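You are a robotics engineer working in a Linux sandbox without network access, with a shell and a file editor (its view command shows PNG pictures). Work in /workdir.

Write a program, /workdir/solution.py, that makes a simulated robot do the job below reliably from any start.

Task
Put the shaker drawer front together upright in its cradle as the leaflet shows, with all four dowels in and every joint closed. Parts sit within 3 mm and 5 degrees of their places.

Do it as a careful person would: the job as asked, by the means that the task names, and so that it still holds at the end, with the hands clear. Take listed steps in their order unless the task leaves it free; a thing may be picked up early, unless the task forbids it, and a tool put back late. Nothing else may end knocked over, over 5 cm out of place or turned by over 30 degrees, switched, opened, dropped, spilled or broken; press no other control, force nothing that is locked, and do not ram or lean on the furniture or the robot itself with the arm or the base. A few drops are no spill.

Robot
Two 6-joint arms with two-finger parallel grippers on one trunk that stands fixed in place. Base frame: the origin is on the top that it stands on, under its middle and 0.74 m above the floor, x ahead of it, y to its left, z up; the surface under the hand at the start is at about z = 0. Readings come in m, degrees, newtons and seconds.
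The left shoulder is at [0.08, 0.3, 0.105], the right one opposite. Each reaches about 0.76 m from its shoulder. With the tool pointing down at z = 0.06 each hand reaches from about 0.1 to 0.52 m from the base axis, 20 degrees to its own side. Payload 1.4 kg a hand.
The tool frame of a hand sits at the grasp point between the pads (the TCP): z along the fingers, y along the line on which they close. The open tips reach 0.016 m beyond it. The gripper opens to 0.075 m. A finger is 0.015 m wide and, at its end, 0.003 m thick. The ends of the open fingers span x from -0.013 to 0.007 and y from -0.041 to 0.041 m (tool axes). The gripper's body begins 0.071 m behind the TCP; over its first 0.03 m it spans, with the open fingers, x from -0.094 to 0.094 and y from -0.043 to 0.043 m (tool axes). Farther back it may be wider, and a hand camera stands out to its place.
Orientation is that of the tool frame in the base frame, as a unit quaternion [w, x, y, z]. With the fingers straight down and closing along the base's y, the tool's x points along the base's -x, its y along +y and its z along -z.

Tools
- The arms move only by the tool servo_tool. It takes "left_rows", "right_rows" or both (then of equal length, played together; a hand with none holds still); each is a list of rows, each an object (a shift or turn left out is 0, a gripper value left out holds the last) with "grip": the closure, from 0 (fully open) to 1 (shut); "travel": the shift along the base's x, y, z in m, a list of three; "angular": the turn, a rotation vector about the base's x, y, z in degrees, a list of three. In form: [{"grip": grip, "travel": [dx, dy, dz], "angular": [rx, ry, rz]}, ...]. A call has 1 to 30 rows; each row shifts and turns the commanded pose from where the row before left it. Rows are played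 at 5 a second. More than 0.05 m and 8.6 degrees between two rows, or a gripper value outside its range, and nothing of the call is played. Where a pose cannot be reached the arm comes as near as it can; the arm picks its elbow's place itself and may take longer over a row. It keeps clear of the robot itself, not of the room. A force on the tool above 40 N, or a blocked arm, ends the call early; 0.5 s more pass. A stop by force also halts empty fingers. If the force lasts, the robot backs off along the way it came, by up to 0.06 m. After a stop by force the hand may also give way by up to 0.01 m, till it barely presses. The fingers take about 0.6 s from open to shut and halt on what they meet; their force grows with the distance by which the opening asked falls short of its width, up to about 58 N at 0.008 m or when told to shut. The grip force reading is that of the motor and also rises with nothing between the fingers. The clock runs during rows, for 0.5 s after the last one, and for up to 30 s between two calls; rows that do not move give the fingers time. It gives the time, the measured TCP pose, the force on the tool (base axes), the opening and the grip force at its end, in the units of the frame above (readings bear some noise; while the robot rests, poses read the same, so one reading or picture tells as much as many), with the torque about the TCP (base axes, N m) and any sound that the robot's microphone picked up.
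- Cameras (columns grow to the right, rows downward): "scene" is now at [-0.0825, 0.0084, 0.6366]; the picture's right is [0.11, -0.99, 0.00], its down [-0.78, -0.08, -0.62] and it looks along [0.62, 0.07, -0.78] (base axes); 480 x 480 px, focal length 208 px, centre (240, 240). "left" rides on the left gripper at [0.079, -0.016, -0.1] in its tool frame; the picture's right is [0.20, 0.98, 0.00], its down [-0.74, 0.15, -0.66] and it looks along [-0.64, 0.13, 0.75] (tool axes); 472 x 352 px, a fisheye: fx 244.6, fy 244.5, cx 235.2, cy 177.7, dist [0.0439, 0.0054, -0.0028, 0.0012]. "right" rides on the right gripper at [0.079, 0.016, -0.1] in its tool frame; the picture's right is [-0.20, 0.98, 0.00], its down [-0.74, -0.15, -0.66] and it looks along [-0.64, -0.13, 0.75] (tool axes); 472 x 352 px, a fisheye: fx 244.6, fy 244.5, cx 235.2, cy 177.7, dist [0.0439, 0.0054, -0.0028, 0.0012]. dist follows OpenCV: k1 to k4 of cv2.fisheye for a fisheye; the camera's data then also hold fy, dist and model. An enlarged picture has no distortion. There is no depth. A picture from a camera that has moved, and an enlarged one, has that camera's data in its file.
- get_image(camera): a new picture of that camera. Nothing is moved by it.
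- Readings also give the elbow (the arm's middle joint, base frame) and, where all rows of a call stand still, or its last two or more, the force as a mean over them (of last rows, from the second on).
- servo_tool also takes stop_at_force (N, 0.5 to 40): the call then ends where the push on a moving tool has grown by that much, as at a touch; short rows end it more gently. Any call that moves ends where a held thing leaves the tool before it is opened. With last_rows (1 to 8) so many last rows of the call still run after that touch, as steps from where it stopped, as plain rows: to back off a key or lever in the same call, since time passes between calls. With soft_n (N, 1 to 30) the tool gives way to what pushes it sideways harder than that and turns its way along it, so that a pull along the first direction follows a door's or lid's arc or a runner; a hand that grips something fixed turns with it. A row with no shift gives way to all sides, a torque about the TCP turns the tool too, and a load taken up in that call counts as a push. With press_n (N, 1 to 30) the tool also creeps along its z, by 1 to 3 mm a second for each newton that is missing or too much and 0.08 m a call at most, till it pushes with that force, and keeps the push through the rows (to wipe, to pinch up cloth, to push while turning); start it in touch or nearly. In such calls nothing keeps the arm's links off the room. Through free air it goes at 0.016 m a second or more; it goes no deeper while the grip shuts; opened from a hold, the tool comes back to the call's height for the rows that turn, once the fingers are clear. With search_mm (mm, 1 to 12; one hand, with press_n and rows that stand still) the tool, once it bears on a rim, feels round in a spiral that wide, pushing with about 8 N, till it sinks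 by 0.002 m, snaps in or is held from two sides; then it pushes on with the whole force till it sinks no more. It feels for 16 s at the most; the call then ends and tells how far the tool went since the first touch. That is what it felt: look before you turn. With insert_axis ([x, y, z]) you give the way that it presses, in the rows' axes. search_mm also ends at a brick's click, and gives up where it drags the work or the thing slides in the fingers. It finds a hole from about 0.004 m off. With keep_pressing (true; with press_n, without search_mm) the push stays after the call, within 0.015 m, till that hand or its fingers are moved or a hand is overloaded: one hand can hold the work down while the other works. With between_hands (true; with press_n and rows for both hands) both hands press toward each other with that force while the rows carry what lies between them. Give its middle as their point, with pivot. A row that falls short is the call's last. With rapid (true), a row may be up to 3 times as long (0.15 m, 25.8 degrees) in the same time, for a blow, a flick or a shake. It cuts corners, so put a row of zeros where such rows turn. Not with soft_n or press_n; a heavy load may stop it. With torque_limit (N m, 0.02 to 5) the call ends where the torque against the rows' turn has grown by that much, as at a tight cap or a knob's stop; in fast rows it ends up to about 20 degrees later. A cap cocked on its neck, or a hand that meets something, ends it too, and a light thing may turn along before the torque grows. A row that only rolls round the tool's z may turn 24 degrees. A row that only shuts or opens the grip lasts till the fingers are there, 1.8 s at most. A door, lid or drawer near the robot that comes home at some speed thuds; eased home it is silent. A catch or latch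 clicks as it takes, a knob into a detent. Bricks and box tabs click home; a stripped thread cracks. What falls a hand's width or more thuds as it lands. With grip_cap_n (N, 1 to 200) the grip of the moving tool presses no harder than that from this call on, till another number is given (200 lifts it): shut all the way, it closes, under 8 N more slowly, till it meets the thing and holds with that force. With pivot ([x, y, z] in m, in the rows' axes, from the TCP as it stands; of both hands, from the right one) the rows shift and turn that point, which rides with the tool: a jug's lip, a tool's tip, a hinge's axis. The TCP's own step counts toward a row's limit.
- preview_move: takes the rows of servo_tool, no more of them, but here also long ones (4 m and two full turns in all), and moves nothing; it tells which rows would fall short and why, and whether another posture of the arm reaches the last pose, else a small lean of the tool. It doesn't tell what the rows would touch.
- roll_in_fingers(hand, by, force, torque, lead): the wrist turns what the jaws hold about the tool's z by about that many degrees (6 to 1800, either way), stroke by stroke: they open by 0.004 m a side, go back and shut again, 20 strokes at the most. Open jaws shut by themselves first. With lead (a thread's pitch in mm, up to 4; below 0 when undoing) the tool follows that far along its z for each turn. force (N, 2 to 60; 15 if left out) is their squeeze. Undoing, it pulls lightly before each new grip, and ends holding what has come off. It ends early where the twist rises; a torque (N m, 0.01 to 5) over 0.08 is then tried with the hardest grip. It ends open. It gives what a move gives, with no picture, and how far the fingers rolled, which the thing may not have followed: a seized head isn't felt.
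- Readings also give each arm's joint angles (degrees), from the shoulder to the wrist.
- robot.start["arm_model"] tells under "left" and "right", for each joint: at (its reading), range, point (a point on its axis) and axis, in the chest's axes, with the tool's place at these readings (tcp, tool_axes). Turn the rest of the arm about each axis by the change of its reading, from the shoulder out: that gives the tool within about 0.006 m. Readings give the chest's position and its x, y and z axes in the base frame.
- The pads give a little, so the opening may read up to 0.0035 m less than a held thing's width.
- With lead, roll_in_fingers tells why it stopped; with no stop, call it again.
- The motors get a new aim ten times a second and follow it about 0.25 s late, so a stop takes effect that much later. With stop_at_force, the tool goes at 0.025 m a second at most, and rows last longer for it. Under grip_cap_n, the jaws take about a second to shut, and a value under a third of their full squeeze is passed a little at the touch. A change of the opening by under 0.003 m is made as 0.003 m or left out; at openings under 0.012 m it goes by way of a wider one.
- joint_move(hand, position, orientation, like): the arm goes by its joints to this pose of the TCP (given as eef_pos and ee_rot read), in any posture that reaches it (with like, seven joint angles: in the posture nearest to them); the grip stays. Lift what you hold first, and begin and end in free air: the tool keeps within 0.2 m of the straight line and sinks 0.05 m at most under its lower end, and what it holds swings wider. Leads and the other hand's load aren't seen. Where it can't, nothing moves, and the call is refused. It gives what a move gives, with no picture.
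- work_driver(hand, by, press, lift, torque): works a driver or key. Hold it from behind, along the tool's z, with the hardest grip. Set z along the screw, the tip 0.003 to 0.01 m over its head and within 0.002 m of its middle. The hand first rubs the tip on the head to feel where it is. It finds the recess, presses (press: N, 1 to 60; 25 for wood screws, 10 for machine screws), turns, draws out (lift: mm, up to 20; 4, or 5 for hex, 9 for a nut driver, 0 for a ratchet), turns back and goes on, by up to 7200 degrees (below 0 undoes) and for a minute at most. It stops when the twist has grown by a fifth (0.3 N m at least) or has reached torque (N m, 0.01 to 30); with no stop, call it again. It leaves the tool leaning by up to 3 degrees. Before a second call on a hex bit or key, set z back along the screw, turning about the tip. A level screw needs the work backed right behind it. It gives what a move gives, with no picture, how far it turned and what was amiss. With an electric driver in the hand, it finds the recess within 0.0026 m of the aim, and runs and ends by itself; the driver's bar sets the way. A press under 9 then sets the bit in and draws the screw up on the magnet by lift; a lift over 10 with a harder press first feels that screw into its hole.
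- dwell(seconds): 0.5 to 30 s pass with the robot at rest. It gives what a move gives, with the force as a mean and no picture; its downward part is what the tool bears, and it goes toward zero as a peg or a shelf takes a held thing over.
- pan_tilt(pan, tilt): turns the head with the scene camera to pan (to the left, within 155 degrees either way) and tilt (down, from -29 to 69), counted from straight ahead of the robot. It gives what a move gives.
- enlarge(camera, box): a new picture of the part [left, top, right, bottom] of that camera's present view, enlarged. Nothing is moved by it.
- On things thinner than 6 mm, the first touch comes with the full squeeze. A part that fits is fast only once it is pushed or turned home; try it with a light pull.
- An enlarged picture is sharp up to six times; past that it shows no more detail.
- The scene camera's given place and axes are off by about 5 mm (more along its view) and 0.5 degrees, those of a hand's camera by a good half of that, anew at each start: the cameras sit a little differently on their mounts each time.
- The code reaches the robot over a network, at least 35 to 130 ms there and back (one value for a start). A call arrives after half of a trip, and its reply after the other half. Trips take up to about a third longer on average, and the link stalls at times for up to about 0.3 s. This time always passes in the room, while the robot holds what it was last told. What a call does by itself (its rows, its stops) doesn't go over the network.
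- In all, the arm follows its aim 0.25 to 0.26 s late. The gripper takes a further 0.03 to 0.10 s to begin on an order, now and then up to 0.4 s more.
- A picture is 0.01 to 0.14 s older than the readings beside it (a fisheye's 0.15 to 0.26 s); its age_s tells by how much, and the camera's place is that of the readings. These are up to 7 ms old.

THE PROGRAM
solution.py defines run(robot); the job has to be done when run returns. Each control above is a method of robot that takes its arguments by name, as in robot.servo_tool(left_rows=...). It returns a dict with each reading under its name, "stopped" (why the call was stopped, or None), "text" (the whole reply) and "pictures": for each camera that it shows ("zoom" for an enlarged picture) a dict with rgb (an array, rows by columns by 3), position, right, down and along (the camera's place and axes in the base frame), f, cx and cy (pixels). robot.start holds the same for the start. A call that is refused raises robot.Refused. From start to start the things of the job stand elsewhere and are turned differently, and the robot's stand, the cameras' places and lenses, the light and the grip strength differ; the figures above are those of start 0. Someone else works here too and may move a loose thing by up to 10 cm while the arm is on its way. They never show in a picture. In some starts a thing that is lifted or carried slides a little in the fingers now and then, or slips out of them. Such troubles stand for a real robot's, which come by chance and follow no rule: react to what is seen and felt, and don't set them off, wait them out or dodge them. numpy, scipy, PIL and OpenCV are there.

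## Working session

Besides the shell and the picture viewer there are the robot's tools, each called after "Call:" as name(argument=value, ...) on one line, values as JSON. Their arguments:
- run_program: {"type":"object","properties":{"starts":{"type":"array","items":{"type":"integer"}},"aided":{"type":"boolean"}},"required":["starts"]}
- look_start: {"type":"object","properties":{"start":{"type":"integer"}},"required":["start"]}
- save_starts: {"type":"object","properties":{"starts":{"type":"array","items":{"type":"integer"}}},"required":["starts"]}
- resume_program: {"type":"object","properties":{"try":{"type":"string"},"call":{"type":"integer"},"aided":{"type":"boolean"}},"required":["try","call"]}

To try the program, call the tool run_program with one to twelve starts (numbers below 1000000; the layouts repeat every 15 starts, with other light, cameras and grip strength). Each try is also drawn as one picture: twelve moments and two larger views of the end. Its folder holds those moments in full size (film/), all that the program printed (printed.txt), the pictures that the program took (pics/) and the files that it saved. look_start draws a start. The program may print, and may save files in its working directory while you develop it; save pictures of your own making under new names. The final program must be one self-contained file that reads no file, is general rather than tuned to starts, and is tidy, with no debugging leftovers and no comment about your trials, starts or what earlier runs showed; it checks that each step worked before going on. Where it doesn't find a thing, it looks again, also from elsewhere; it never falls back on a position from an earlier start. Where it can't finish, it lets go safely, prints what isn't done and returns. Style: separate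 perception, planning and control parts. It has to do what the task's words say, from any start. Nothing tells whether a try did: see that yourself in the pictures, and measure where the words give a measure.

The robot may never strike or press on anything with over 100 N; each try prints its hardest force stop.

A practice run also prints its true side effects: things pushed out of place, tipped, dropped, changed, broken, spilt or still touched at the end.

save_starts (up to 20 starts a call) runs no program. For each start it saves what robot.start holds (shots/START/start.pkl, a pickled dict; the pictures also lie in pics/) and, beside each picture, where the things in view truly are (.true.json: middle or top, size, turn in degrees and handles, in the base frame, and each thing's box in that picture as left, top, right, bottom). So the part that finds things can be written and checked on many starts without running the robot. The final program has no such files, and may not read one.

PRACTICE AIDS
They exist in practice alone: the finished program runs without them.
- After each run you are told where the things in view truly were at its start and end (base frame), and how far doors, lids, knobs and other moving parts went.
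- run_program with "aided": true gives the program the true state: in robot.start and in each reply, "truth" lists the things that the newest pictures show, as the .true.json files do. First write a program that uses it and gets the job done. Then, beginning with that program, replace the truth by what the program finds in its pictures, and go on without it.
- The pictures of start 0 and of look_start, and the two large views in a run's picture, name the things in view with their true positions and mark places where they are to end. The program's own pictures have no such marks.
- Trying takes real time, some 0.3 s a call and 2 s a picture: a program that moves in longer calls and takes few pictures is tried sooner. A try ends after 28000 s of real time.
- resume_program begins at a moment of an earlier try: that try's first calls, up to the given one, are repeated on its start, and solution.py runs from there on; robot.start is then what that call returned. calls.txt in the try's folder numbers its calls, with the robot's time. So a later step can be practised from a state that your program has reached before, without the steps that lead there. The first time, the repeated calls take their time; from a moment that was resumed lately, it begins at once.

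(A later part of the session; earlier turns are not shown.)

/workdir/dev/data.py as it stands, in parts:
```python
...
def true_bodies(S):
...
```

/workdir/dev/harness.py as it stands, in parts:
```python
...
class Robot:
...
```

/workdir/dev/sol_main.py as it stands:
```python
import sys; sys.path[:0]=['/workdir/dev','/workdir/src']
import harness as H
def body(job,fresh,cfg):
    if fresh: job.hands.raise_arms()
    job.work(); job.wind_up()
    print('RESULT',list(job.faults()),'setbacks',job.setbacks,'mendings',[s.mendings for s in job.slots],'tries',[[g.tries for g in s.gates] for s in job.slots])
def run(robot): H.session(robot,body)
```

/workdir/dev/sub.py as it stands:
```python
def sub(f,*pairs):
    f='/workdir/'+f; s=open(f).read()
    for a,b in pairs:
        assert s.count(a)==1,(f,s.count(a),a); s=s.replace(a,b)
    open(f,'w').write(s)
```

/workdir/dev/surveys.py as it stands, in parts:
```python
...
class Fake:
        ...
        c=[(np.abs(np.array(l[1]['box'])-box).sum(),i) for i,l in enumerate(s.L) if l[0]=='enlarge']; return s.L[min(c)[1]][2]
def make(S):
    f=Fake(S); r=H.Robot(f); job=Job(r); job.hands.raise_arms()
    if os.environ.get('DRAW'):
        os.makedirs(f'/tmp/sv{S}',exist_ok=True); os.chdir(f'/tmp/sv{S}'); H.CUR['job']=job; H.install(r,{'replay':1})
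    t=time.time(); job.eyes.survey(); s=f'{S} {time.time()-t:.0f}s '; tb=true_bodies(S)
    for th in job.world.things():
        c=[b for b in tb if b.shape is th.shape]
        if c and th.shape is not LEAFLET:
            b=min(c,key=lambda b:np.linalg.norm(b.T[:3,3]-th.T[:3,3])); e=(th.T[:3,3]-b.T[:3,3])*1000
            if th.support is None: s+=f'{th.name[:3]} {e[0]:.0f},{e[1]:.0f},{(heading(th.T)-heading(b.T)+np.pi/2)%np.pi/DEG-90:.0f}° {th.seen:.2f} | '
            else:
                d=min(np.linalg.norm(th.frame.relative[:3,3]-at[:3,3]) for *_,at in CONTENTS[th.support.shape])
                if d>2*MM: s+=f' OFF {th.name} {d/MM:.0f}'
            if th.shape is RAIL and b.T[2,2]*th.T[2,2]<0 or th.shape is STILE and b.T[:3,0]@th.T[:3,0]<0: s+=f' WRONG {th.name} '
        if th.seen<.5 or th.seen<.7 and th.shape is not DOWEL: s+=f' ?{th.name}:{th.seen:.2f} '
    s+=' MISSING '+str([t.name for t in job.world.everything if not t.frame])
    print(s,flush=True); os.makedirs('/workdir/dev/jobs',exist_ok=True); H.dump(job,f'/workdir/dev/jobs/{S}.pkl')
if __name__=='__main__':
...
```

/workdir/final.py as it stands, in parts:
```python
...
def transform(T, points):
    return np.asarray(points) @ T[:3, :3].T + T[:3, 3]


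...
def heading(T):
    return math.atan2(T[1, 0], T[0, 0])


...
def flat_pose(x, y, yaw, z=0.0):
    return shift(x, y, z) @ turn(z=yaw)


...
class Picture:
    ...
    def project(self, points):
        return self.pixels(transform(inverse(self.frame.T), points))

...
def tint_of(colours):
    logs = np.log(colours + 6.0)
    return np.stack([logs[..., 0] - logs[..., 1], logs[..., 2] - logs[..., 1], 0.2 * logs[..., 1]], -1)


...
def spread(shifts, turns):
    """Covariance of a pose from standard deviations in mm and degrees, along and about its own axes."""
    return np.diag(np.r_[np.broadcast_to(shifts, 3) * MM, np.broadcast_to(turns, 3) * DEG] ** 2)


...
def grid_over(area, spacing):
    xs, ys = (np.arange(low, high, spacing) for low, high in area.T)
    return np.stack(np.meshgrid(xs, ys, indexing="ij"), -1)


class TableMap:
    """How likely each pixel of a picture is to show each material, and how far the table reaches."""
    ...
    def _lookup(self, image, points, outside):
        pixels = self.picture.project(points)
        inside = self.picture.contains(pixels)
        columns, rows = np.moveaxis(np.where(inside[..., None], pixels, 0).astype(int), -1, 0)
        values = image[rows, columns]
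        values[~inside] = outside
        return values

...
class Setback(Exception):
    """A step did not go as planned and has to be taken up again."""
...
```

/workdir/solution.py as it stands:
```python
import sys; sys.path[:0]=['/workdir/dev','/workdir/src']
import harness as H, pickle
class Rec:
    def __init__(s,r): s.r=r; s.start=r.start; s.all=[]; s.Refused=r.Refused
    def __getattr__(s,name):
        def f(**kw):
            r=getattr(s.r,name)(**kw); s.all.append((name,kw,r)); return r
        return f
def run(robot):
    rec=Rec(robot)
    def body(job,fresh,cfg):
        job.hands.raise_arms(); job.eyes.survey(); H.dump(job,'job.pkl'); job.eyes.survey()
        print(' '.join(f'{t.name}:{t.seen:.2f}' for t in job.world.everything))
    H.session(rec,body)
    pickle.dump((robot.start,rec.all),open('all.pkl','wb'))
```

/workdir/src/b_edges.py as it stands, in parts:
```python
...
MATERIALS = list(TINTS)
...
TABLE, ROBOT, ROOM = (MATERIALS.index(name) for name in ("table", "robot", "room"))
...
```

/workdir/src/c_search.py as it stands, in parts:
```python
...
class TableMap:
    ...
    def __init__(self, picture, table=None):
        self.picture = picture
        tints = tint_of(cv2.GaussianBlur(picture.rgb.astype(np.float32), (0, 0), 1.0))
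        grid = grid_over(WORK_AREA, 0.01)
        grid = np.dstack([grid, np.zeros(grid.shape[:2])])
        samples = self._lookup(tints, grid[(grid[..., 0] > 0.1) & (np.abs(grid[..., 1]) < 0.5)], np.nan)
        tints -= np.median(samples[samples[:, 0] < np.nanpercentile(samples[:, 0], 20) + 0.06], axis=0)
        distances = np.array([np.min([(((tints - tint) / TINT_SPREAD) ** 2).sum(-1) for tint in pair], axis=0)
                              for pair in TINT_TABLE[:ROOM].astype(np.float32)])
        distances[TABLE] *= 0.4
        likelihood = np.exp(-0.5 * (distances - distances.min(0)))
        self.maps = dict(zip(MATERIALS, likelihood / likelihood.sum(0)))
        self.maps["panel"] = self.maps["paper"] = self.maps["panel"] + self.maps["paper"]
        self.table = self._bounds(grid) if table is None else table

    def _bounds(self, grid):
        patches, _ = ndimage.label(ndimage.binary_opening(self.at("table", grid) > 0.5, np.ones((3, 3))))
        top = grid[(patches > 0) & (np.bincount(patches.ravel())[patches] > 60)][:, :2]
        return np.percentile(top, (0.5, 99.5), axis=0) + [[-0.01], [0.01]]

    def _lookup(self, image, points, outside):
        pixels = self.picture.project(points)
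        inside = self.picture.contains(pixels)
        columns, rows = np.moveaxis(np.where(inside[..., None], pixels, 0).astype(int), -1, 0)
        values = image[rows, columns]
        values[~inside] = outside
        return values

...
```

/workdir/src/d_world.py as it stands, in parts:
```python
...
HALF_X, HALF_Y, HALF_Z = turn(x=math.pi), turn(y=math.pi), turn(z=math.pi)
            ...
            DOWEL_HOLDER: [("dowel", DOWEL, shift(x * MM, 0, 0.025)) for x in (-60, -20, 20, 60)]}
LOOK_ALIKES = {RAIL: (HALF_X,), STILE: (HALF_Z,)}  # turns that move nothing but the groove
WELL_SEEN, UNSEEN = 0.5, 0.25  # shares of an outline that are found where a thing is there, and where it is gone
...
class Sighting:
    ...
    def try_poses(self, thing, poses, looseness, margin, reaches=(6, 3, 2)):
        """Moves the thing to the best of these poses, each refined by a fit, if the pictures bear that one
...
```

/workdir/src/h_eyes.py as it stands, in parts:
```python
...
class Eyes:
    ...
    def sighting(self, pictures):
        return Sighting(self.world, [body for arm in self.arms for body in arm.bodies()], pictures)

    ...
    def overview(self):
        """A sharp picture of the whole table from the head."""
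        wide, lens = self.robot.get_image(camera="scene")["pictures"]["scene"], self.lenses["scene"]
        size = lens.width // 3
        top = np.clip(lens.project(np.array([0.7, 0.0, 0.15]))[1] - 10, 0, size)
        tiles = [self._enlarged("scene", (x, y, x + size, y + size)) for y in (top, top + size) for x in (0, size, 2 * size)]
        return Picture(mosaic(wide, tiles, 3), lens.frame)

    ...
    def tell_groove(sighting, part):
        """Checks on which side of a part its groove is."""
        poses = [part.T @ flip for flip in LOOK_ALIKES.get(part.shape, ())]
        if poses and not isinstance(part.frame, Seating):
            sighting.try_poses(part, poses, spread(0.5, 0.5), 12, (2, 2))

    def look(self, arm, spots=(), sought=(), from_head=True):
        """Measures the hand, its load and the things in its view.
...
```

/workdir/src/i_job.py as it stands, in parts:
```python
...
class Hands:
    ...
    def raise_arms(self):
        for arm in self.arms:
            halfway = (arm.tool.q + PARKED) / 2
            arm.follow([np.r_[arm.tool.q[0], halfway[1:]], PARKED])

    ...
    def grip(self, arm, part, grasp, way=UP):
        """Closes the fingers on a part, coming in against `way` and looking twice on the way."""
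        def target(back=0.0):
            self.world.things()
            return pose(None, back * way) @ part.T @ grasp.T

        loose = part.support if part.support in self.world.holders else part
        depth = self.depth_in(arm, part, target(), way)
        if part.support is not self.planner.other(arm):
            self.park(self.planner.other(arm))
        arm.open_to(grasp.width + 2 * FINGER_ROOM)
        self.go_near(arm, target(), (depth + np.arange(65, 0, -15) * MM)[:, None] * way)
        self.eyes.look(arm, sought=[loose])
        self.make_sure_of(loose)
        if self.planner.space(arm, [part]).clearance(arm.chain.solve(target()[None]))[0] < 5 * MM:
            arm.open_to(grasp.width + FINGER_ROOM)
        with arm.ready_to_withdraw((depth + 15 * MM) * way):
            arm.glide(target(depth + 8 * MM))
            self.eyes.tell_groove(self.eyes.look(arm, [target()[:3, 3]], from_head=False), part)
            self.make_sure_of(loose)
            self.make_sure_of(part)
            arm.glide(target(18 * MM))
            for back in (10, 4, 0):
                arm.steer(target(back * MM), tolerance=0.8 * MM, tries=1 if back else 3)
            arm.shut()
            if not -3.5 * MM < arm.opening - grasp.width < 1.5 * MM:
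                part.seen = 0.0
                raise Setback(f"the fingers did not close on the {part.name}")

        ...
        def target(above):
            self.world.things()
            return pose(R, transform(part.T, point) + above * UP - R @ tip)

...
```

View /tmp/sv12/fits/0011.jpg

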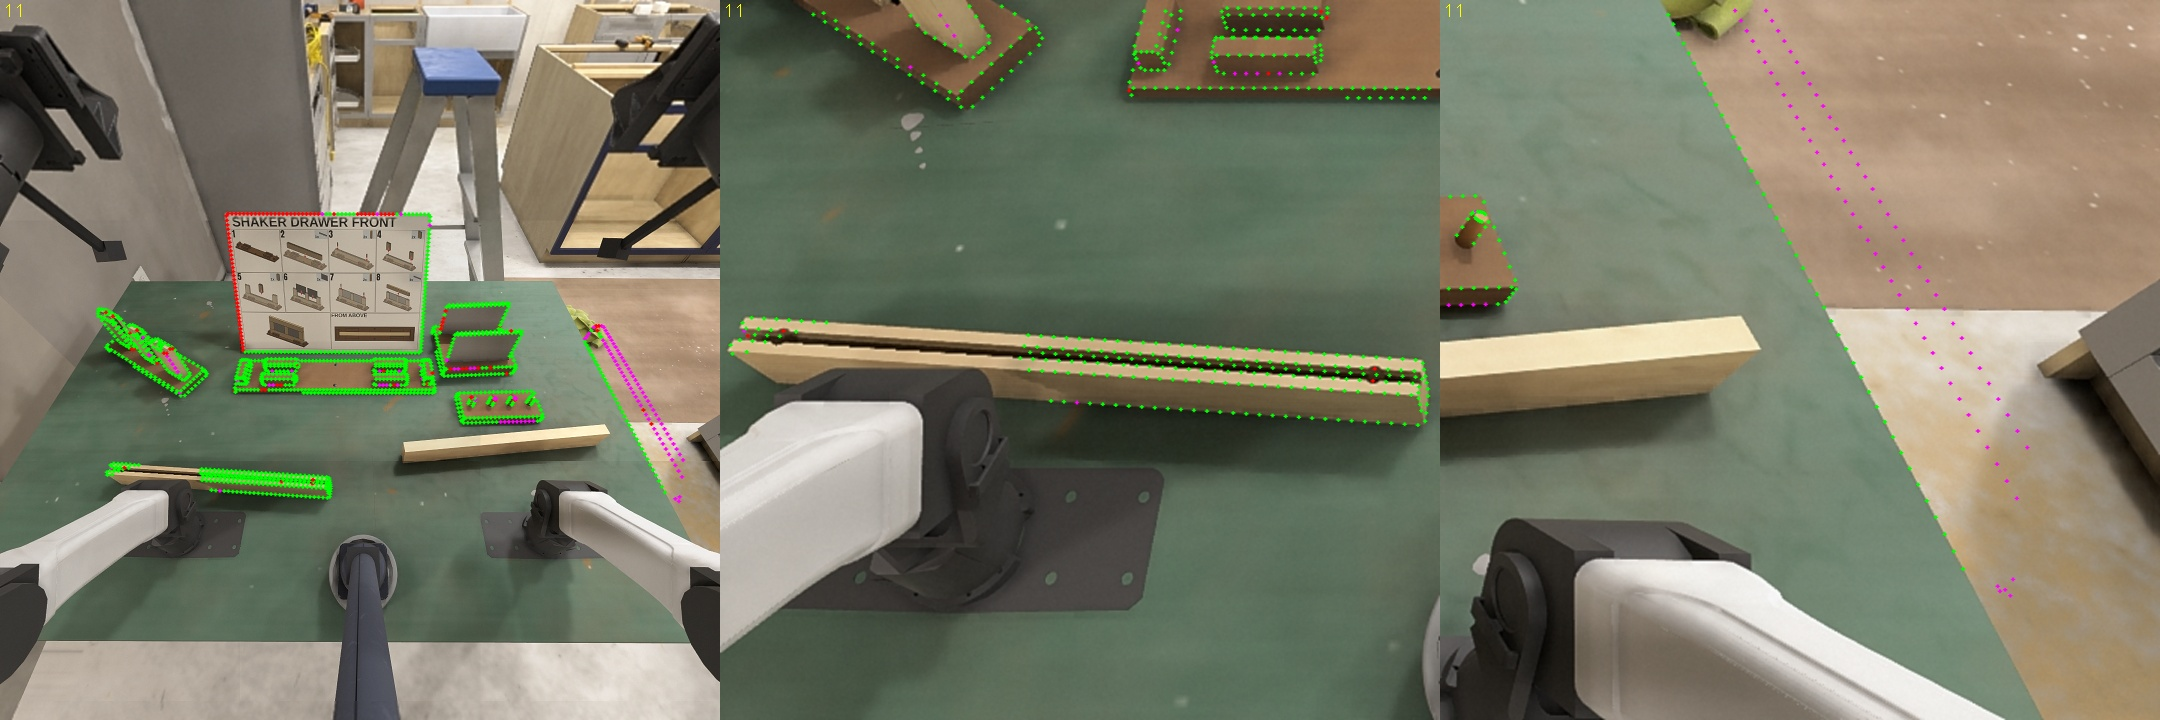

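```bash
cd /workdir/dev; cat > maps.py <<'EOF'
import sys; from surveys import *
ims=[]
for S in map(int,sys.argv[1:]):
    f=Fake(S); r=H.Robot(f); job=Job(r); job.hands.raise_arms(); p=job.eyes.overview(); t=TableMap(p)
    tints=tint_of(cv2.GaussianBlur(p.rgb.astype(np.float32),(0,0),1.0))
    grid=grid_over(WORK_AREA,0.01); grid=np.dstack([grid,np.zeros(grid.shape[:2])])
    sm=t._lookup(tints,grid[(grid[...,0]>0.1)&(np.abs(grid[...,1])<0.5)],np.nan); tints-=np.median(sm[sm[:,0]<np.nanpercentile(sm[:,0],20)+0.06],axis=0)
    s=f'{S}'
    for b in true_bodies(S):
        if b.shape is RAIL and b.T[2,2]<0:
            for nm,pt in (('top',(0,0,25)),('side',(0,-9.5,0))):
                T=flat_pose(*b.T[:2,3],heading(b.T),.025); px=p.project(transform(T,np.array([(x,pt[1],pt[2]) for x in (-120,-40,40,120)])*MM)).astype(int)
                s+=f' {nm} {np.round(np.median(tints[px[:,1],px[:,0]],axis=0),2).tolist()} rgb {np.median(p.rgb[px[:,1],px[:,0]],axis=0)}'
    print(s)
    m=np.dstack([t.maps['wood'],t.maps['table']*.4,t.maps['panel']])*255; m[...,1]+=t.maps['dowel']*255+t.maps['brown']*150; m[...,0]+=t.maps['dowel']*255+t.maps['brown']*80
    ims.append(cv2.resize(np.clip(m,0,255).astype(np.uint8)[450:1200],None,fx=.6,fy=.6))
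cv2.imwrite('/workdir/view/maps.png',np.vstack([np.hstack(ims[i:i+2]) for i in range(0,min(len(ims),4)//2*2,2)])[...,::-1])
EOF
python maps.py 12 8 0 3 1 2 4 5 6 7 9 10 11 13 14
```

```text
12 top [0.20000000298023224, -0.009999999776482582, 0.14000000059604645] rgb [249.  229.5 189.5] side [0.3400000035762787, -0.1899999976158142, 0.009999999776482582] rgb [147. 119.  82.]
8 top [0.23999999463558197, -0.07999999821186066, 0.07000000029802322] rgb [210.  183.5 141.5] side [0.23999999463558197, -0.14000000059604645, -0.09000000357627869] rgb [78. 70. 48.]
0 top [0.1899999976158142, -0.009999999776482582, 0.12999999523162842] rgb [253. 240. 202.] side [0.3100000023841858, -0.20000000298023224, 0.0] rgb [145.  122.5  84.5]
3 top [0.25999999046325684, -0.019999999552965164, 0.15000000596046448] rgb [244. 207. 160.] side [0.3199999928474426, -0.1599999964237213, 0.05999999865889549] rgb [161.  128.5  86. ]
1 top [0.25999999046325684, -0.05000000074505806, 0.11999999731779099] rgb [228.5 229.  211. ] side [0.3100000023841858, -0.17000000178813934, -0.029999999329447746] rgb [107.5 101.5  81.5]
2 top [0.27000001072883606, -0.05000000074505806, 0.11999999731779099] rgb [220.5 197.  160. ] side [0.3499999940395355, -0.2199999988079071, -0.009999999776482582] rgb [122.  100.5  67. ]
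4 top [0.27000001072883606, -0.05999999865889549, 0.12999999523162842] rgb [230.5 209.5 178. ] side [0.3100000023841858, -0.18000000715255737, -0.009999999776482582] rgb [113.5  99.5  73.5]
5 top [0.25, -0.03999999910593033, 0.12999999523162842] rgb [255.  238.5 202. ] side [0.33000001311302185, -0.18000000715255737, -0.029999999329447746] rgb [117. 102.  75.]
6 top [0.27000001072883606, -0.03999999910593033, 0.12999999523162842] rgb [205.5 187.  154.5] side [0.36000001430511475, -0.1899999976158142, -0.0] rgb [110.5  91.   63.5]
7 top [0.30000001192092896, -0.14000000059604645, 0.03999999910593033] rgb [135.5 118.   80. ] side [0.3199999928474426, -0.1599999964237213, -0.03999999910593033] rgb [99.  84.5 58. ]
9 top [0.23999999463558197, -0.03999999910593033, 0.10000000149011612] rgb [232.  219.  190.5] side [0.30000001192092896, -0.18000000715255737, -0.09000000357627869] rgb [90.5 79.5 59. ]
10 top [0.25, -0.029999999329447746, 0.11999999731779099] rgb [234.  221.5 189.5] side [0.3100000023841858, -0.17000000178813934, -0.03999999910593033] rgb [109.   96.5  70.5]
11 top [0.23999999463558197, -0.019999999552965164, 0.14000000059604645] rgb [246.5 213.  169.5] side [0.3199999928474426, -0.18000000715255737, -0.019999999552965164] rgb [114.   91.5  61. ]
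13 top [0.1599999964237213, -0.019999999552965164, 0.0] rgb [70.5 75.5 63. ] side [0.27000001072883606, -0.05999999865889549, 0.10000000149011612] rgb [183.5 170.  141. ]
14 top [0.25, -0.03999999910593033, 0.14000000059604645] rgb [221.5 224.  200. ] side [0.33000001311302185, -0.20999999344348907, -0.03999999910593033] rgb [93.5 88.5 66. ]
```

View /workdir/view/maps.png

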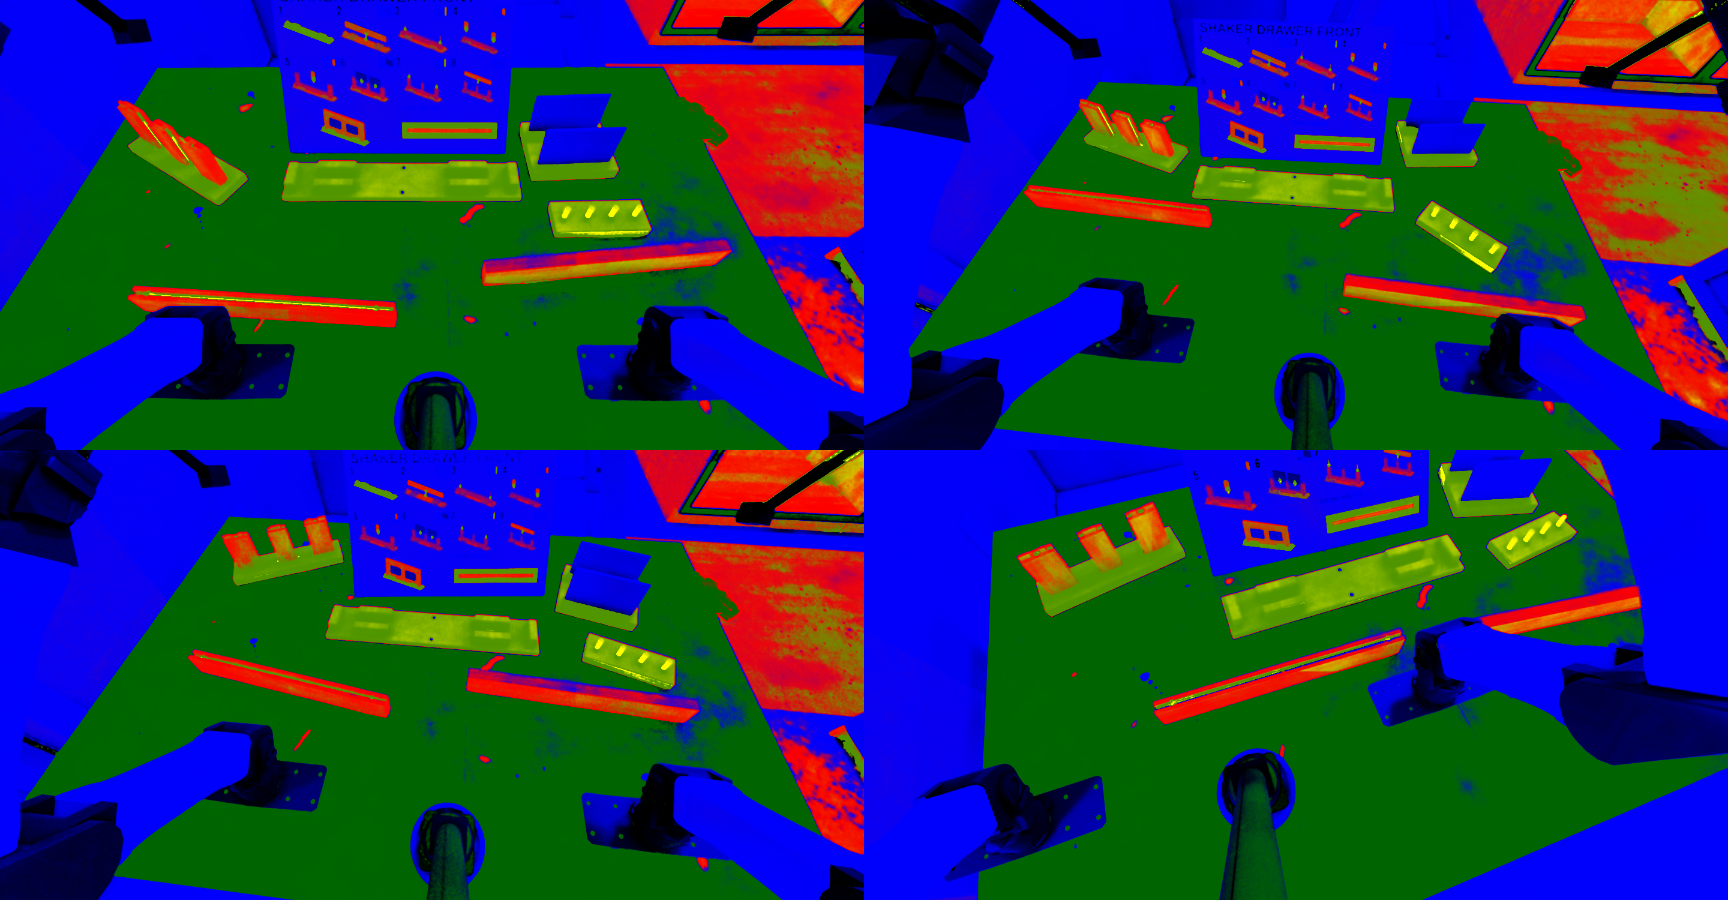

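```bash
cd /workdir; cat > /tmp/e1.py <<'EOF'
from sub import sub
sub('src/c_search.py',
('''        likelihood = np.exp(-0.5 * (distances - distances.min(0)))
        self.maps = dict(zip(MATERIALS, likelihood / likelihood.sum(0)))
        self.maps["panel"] = self.maps["paper"] = self.maps["panel"] + self.maps["paper"]
        self.table = self._bounds(grid) if table is None else table
''','''        likelihood = np.exp(-0.5 * (distances - distances.min(0)))
        self.maps = dict(zip(MATERIALS, likelihood ** 2), table=likelihood[TABLE] / likelihood.sum(0))
        self.maps["panel"] = self.maps["paper"] = np.maximum(self.maps["panel"], self.maps["paper"])
        self.table = self._bounds(grid) if table is None else table
        on_table = self._table_mask()
        for material in ("wood", "brown", "dowel", "panel"):
            self.maps[material] = self.maps[material] * on_table
'''),
('''    def _lookup(self''','''    def _table_mask(self):
        columns, rows = np.meshgrid(np.arange(self.picture.width), np.arange(self.picture.height))
        rays, eye = self.picture.rays(np.c_[columns.ravel(), rows.ravel()] + 0.5), self.picture.frame.T[:3, 3]
        hits = eye[:2] + rays[:, :2] * eye[2] / np.maximum(-rays[:, 2:], 1e-6)
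        return ((hits > self.table[0]) & (hits < self.table[1])).all(1).reshape(rows.shape)

    def _lookup(self'''))
sub('src/h_eyes.py',
('''        """Checks on which side of a part its groove is."""
        poses = [part.T @ flip for flip in LOOK_ALIKES.get(part.shape, ())]
        if poses and not isinstance(part.frame, Seating):
            sighting.try_poses(part, poses, spread(0.5, 0.5), 12, (2, 2))
''','''        """Checks on which side of a loose part its groove is. Tells whether that is not the side believed so far."""
        if part.shape not in LOOK_ALIKES or isinstance(part.frame, Seating):
            return False
        return sighting.try_poses(part, [part.T @ LOOK_ALIKES[part.shape]], spread(0.5, 0.5), 12, (2, 2))
'''))
sub('src/d_world.py',('''{RAIL: (HALF_X,), STILE: (HALF_Z,)}''','''{RAIL: HALF_X, STILE: HALF_Z}'''))
sub('src/i_job.py',
('''            self.eyes.tell_groove(self.eyes.look(arm, [target()[:3, 3]], from_head=False), part)
''','''            if self.eyes.tell_groove(self.eyes.look(arm, [target()[:3, 3]], from_head=False), part):
                raise Setback(f"the {part.name} has its groove on the other side")
'''))
EOF
PYTHONPATH=dev:. python /tmp/e1.py; cd dev; sed -i 's/^def make(S):/MER=[]\n_f=TableMap.find\ndef find(s,sh,*a):\n    r=_f(s,sh,*a); MER.append(round(float(r[1]),2)); return r\nTableMap.find=find\ndef make(S):\n    MER.clear()/; s/print(s,flush=True)/print(s,MER,flush=True)/' surveys.py;  (python surveys.py 0 1 2 3 4 5 6 7 > /tmp/s1.txt 2>&1 &) ; python surveys.py 8 9 10 11 12 13 14 > /tmp/s2.txt 2>&1; sleep 15; cat /tmp/s1.txt /tmp/s2.txt
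```

```text
0 11s rai -4,-0,0° 0.96 | rai -5,-1,0° 0.93 | sti -5,-1,-0° 0.97 | pan -3,-0,1° 0.93 | dow -3,-1,-0° 0.98 |  MISSING [] [0.58, 0.61, 1.0, 0.79, 0.94, 0.79, 0.71, 0.53, 0.98]
1 12s rai -0,-1,1° 1.00 | rai -6,-1,1° 1.00 | sti -6,2,1° 0.99 | pan 2,1,0° 0.98 | dow 1,-1,1° 0.99 |  MISSING [] [0.6, 0.62, 0.97, 0.88, 0.94, 0.88, 0.72, 0.55, 0.97]
2 11s rai -3,-3,0° 0.99 | rai -4,-4,0° 0.89 | sti -2,-3,-1° 0.96 | pan -4,-5,0° 0.98 | dow -5,-4,-1° 0.99 |  MISSING [] [0.55, 0.61, 0.97, 0.58, 0.9, 0.58, 0.63, 0.51, 0.97]
3 10s rai 3,-3,-0° 0.95 | rai -1,-7,-0° 0.35 |  WRONG rail  ?rail:0.35 sti 4,-5,-1° 0.97 | pan 0,-6,-0° 0.98 | dow -1,-5,-1° 0.98 |  MISSING [] [0.61, 0.69, 0.93, 0.58, 0.65, 0.47, 0.72, 0.57, 1.0]
4 12s rai 1,3,-1° 0.99 | rai -3,3,-0° 0.95 | sti 3,1,-1° 0.97 | pan -3,-0,-1° 0.98 | dow -4,2,-0° 0.99 |  MISSING [] [0.55, 0.62, 1.0, 0.62, 0.93, 0.56, 0.64, 0.47, 0.97]
5 13s rai -5,4,-1° 0.84 | rai 0,3,-1° 0.99 | sti 2,1,-0° 0.99 | pan -5,-0,-1° 0.93 | dow -6,2,-0° 0.95 |  MISSING [] [0.59, 0.6, 0.94, 0.61, 1.0, 0.62, 0.68, 0.54, 0.99]
6 11s rai -4,4,0° 0.98 | rai 2,3,0° 0.93 | sti -5,6,1° 0.99 | pan 3,6,0° 0.98 | dow 2,3,1° 0.99 |  MISSING [] [0.59, 0.6, 1.0, 0.65, 0.82, 0.57, 0.64, 0.47, 0.99]
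7 11s rai 6,2,0° 0.97 | rai 10,2,0° 0.96 | sti 5,4,0° 0.98 | pan 11,3,0° 0.97 | dow 11,2,0° 0.99 |  MISSING [] [0.58, 0.73, 0.97, 0.81, 0.84, 0.81, 0.76, 0.58, 0.99]
8 11s rai -1,2,1° 1.00 | rai 7,0,0° 0.86 | sti -0,5,0° 0.98 | pan 8,5,1° 0.97 | dow 8,2,0° 0.99 |  MISSING [] [0.59, 0.6, 0.99, 0.9, 0.76, 0.62, 0.63, 0.51, 0.96]
9 12s rai 5,1,-0° 0.86 | rai 4,1,-0° 0.98 | sti 4,1,0° 0.93 | pan 7,1,0° 0.91 | dow 6,0,0° 0.99 |  ?panel:0.63  MISSING [] [0.54, 0.6, 0.99, 0.65, 0.98, 0.63, 0.74, 0.57, 0.98]
10 15s rai 4,-2,-0° 0.98 | rai 3,-2,0° 0.96 | sti 5,-2,-0° 0.96 | pan 4,-3,-1° 0.97 | dow 3,-3,0° 0.96 |  MISSING [] [0.56, 0.6, 1.0, 0.71, 0.99, 0.61, 0.69, 0.5, 0.99]
11 10s rai -1,4,1° 0.96 | rai 5,3,0° 0.88 | sti -1,6,0° 0.93 | pan 6,5,0° 0.96 | dow 6,4,1° 0.65 |  ?dowel holder:0.65  MISSING [] [0.55, 0.66, 0.96, 0.82, 0.76, 0.63, 0.64, 0.56, 0.82]
12 12s rai -5,-4,0° 0.97 | rai -5,-4,-1° 0.86 | sti -4,-4,0° 0.98 | pan -5,-5,-0° 0.95 | dow -5,-4,-1° 0.81 |  MISSING [] [0.6, 0.61, 0.89, 0.59, 0.84, 0.56, 0.65, 0.58, 0.99]
13 10s rai -7,-3,-0° 0.99 | rai -9,-3,-0° 0.99 | sti -6,-4,-1° 0.95 | pan -8,-5,0° 0.98 | dow -9,-4,-1° 0.99 |  MISSING [] [0.58, 0.6, 1.0, 0.6, 0.89, 0.57, 0.73, 0.63, 0.99]
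14 12s rai 1,3,0° 0.99 | rai 4,3,-0° 1.00 | sti 1,5,0° 0.97 | pan 5,5,1° 0.96 | dow 5,3,0° 0.98 |  MISSING [] [0.57, 0.65, 1.0, 0.79, 0.89, 0.8, 0.68, 0.52, 0.97]
```

```bash
cd /workdir/dev; (python feas5.py 0 1 2 3 4 5 6 > /tmp/s1.txt 2>&1 &) ; python feas5.py 7 8 9 10 11 12 13 14 > /tmp/s2.txt 2>&1; sleep 5; cat /tmp/s1.txt /tmp/s2.txt
```

```text
L0: | l0.3 | l2.0 Pl10 | r1.0 Pr10 | l0.1 | l1.5 | l0.2 | r2.1 1.8(x14 z30 θ-50) Pl20 SLIDE[0. 0.] -8° ok | r2.9 2.6(x14 z42 θ-60) Pr25 | l3.2 Pl20 | r1.3 Pr20 | l1.9 Pl25,r30 15s
L1: | l0.2 | l1.8 Pl10 | r1.0 Pr10 | l0.1 | l1.5 | l0.2 SLIDE[0. 0.] -23° ok- | r2.1 1.9(x14 z30 θ-50) Pl20 | r2.9 2.6(x14 z42 θ-60) Pr25 | r3.9 Pl20 | r1.3 Pr20 | l1.9 Pl25,r30 14s
L2: | l0.1 | l1.2 Pl10 | r1.0 Pr10 | l0.1 | l1.2 | l0.1 SLIDE[0. 0.] 15° ok- | r1.3 1.1(x-14 z30 θ45) Pl15 | r7.1 →l@[295 -94 273] 1.1(x14 z-42 θ145) Pr20 | l1.8 Pl20 | r1.2 Pr20 | l0.4 Pl30,r25 20s
L3: | r0.2 | r1.0 Pr10 | r1.0 Pr10 | l0.7 | r0.6 | r1.4 | r5.2 →l@[297 -78 314] 2.6(x14 z-42 θ-120) Pr15 | r12.3 →l@[ 195 -105  162] 9.4(x56 z30 θ-60) Pr20 | r1.1 Pr20 | r1.4 Pr20 | r6.0 →l@[300 -51 300] Pr25,r30 17s
L4: | l0.3 | l1.5 Pl10 | r1.0 Pr10 | l0.3 | l1.5 | l0.1 | r2.0 1.9(x14 z30 θ-50) Pl20 | r2.7 2.5(x14 z42 θ-55) Pr25 | l2.0 Pl20 | r1.3 Pr20 | l2.4 Pl25,r30 17s
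L5: | l0.2 | l1.8 Pl10 | r1.0 Pr10 | l0.3 | l1.5 | l0.1 | r2.1 1.8(x14 z30 θ-50) Pl20 SLIDE[0. 0.] -8° ok | r2.6 2.4(x14 z42 θ-55) Pr25 | l2.5 Pl20 | r1.3 Pr20 | l2.0 Pl25,r30 18s
L6: | l0.2 | l1.4 Pl10 | r1.0 Pr10 | l1.6 | l1.6 | l0.2 SLIDE[0. 0.] -15° okok | r2.0 1.9(x14 z42 θ-55) Pl20 | r2.8 2.6(x14 z42 θ-60) Pr25 | l1.8 Pl20 | r1.4 Pr20 | l2.3 Pl25,r30 22s
L7: | r0.2 | r1.0 Pr10 | r1.0 Pr10 | l1.0 | r1.5 | r2.2 | r8.3 →l@[205  -7 162] 6.1(x42 z18 θ-65) Pr20 | r16.9 →l@[298 -75 169] 16.4(x42 z42 θ-75) Pr20 | r1.3 Pr25 | r1.5 Pr20 | r7.2 →l@[294 -24 206] 4.6(x100 z-6 θ-125) Pr30,r30 16s
L8: | l0.2 | l1.6 Pl10 | r1.0 Pr10 | l0.3 | l1.5 | l0.1 SLIDE[ -9. -16.] 23° ok- | r2.1 1.9(x-14 z42 θ55) Pl20 | r6.4 6.0(x28 z42 θ55) Pr25 | l2.0 Pl20 | r1.4 Pr20 | l3.1 Pl25,r30 15s
L9: | l0.2 | l1.6 Pl10 | r1.0 Pr10 | l0.0 | l1.5 | l0.1 SLIDE[ 10. -16.] 15° okok | r2.2 1.9(x-14 z42 θ55) Pl20 | r2.9 2.6(x-14 z42 θ60) Pr25 | l3.3 Pl20 | r1.4 Pr20 | l2.3 Pl25,r30 14s
L10: | l0.3 | l1.6 Pl10 | r1.0 Pr10 | l0.0 | l2.9 →r@[165   8 177] | l0.1 SLIDE[0. 0.] -15° ok- | r2.1 1.9(x14 z42 θ-55) Pl20 | r2.9 2.6(x14 z42 θ-60) Pr25 | l2.0 Pl20 | r1.3 Pr20 | l2.4 Pl25,r30 18s
L11: | l0.2 | l1.7 Pl10 | r1.0 Pr10 | l0.3 | l1.5 | l0.2 SLIDE[10. 16.] -15° okok | r2.2 1.9(x14 z42 θ-55) Pl20 | r2.9 2.6(x14 z42 θ-60) Pr25 | l3.3 Pl20 | r1.3 Pr20 | l2.2 Pl25,r30 22s
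L12: | r1.3 | l1.5 Pl10 | r1.0 Pr10 | l0.4 | l1.7 | l0.2 SLIDE[-19.   0.] 23° okok | r2.0 1.7(x-14 z30 θ50) Pl20 | r4.2 3.0(x-28 z42 θ60) Pr25 | l2.8 Pl20 | r1.3 Pr20 | l2.7 Pl25,r30 16s
L13: | l0.2 | l1.1 Pl10 | r1.0 Pr10 | l0.0 | l1.2 | l0.1 | r1.4 1.1(x-14 z30 θ45) Pl15 | r3.7 →l@[282 -52 276] 1.0(x-14 z-42 θ145) Pr20 | l1.6 Pl20 | r1.3 Pr20 | l0.4 Pl30,r25 17s
L14: | l0.2 | l1.8 Pl10 | r1.0 Pr10 | l0.3 | l1.5 | l0.1 SLIDE[0. 0.] 23° ok- | r2.1 1.9(x-14 z42 θ55) Pl20 | r6.2 5.9(x28 z42 θ55) Pr25 | l2.4 Pl20 | r1.4 Pr20 | l2.9 Pl25,r30 15s
```

```bash
cd /workdir; cp dev/sol_main.py solution.py
```

```text
(no output)
```

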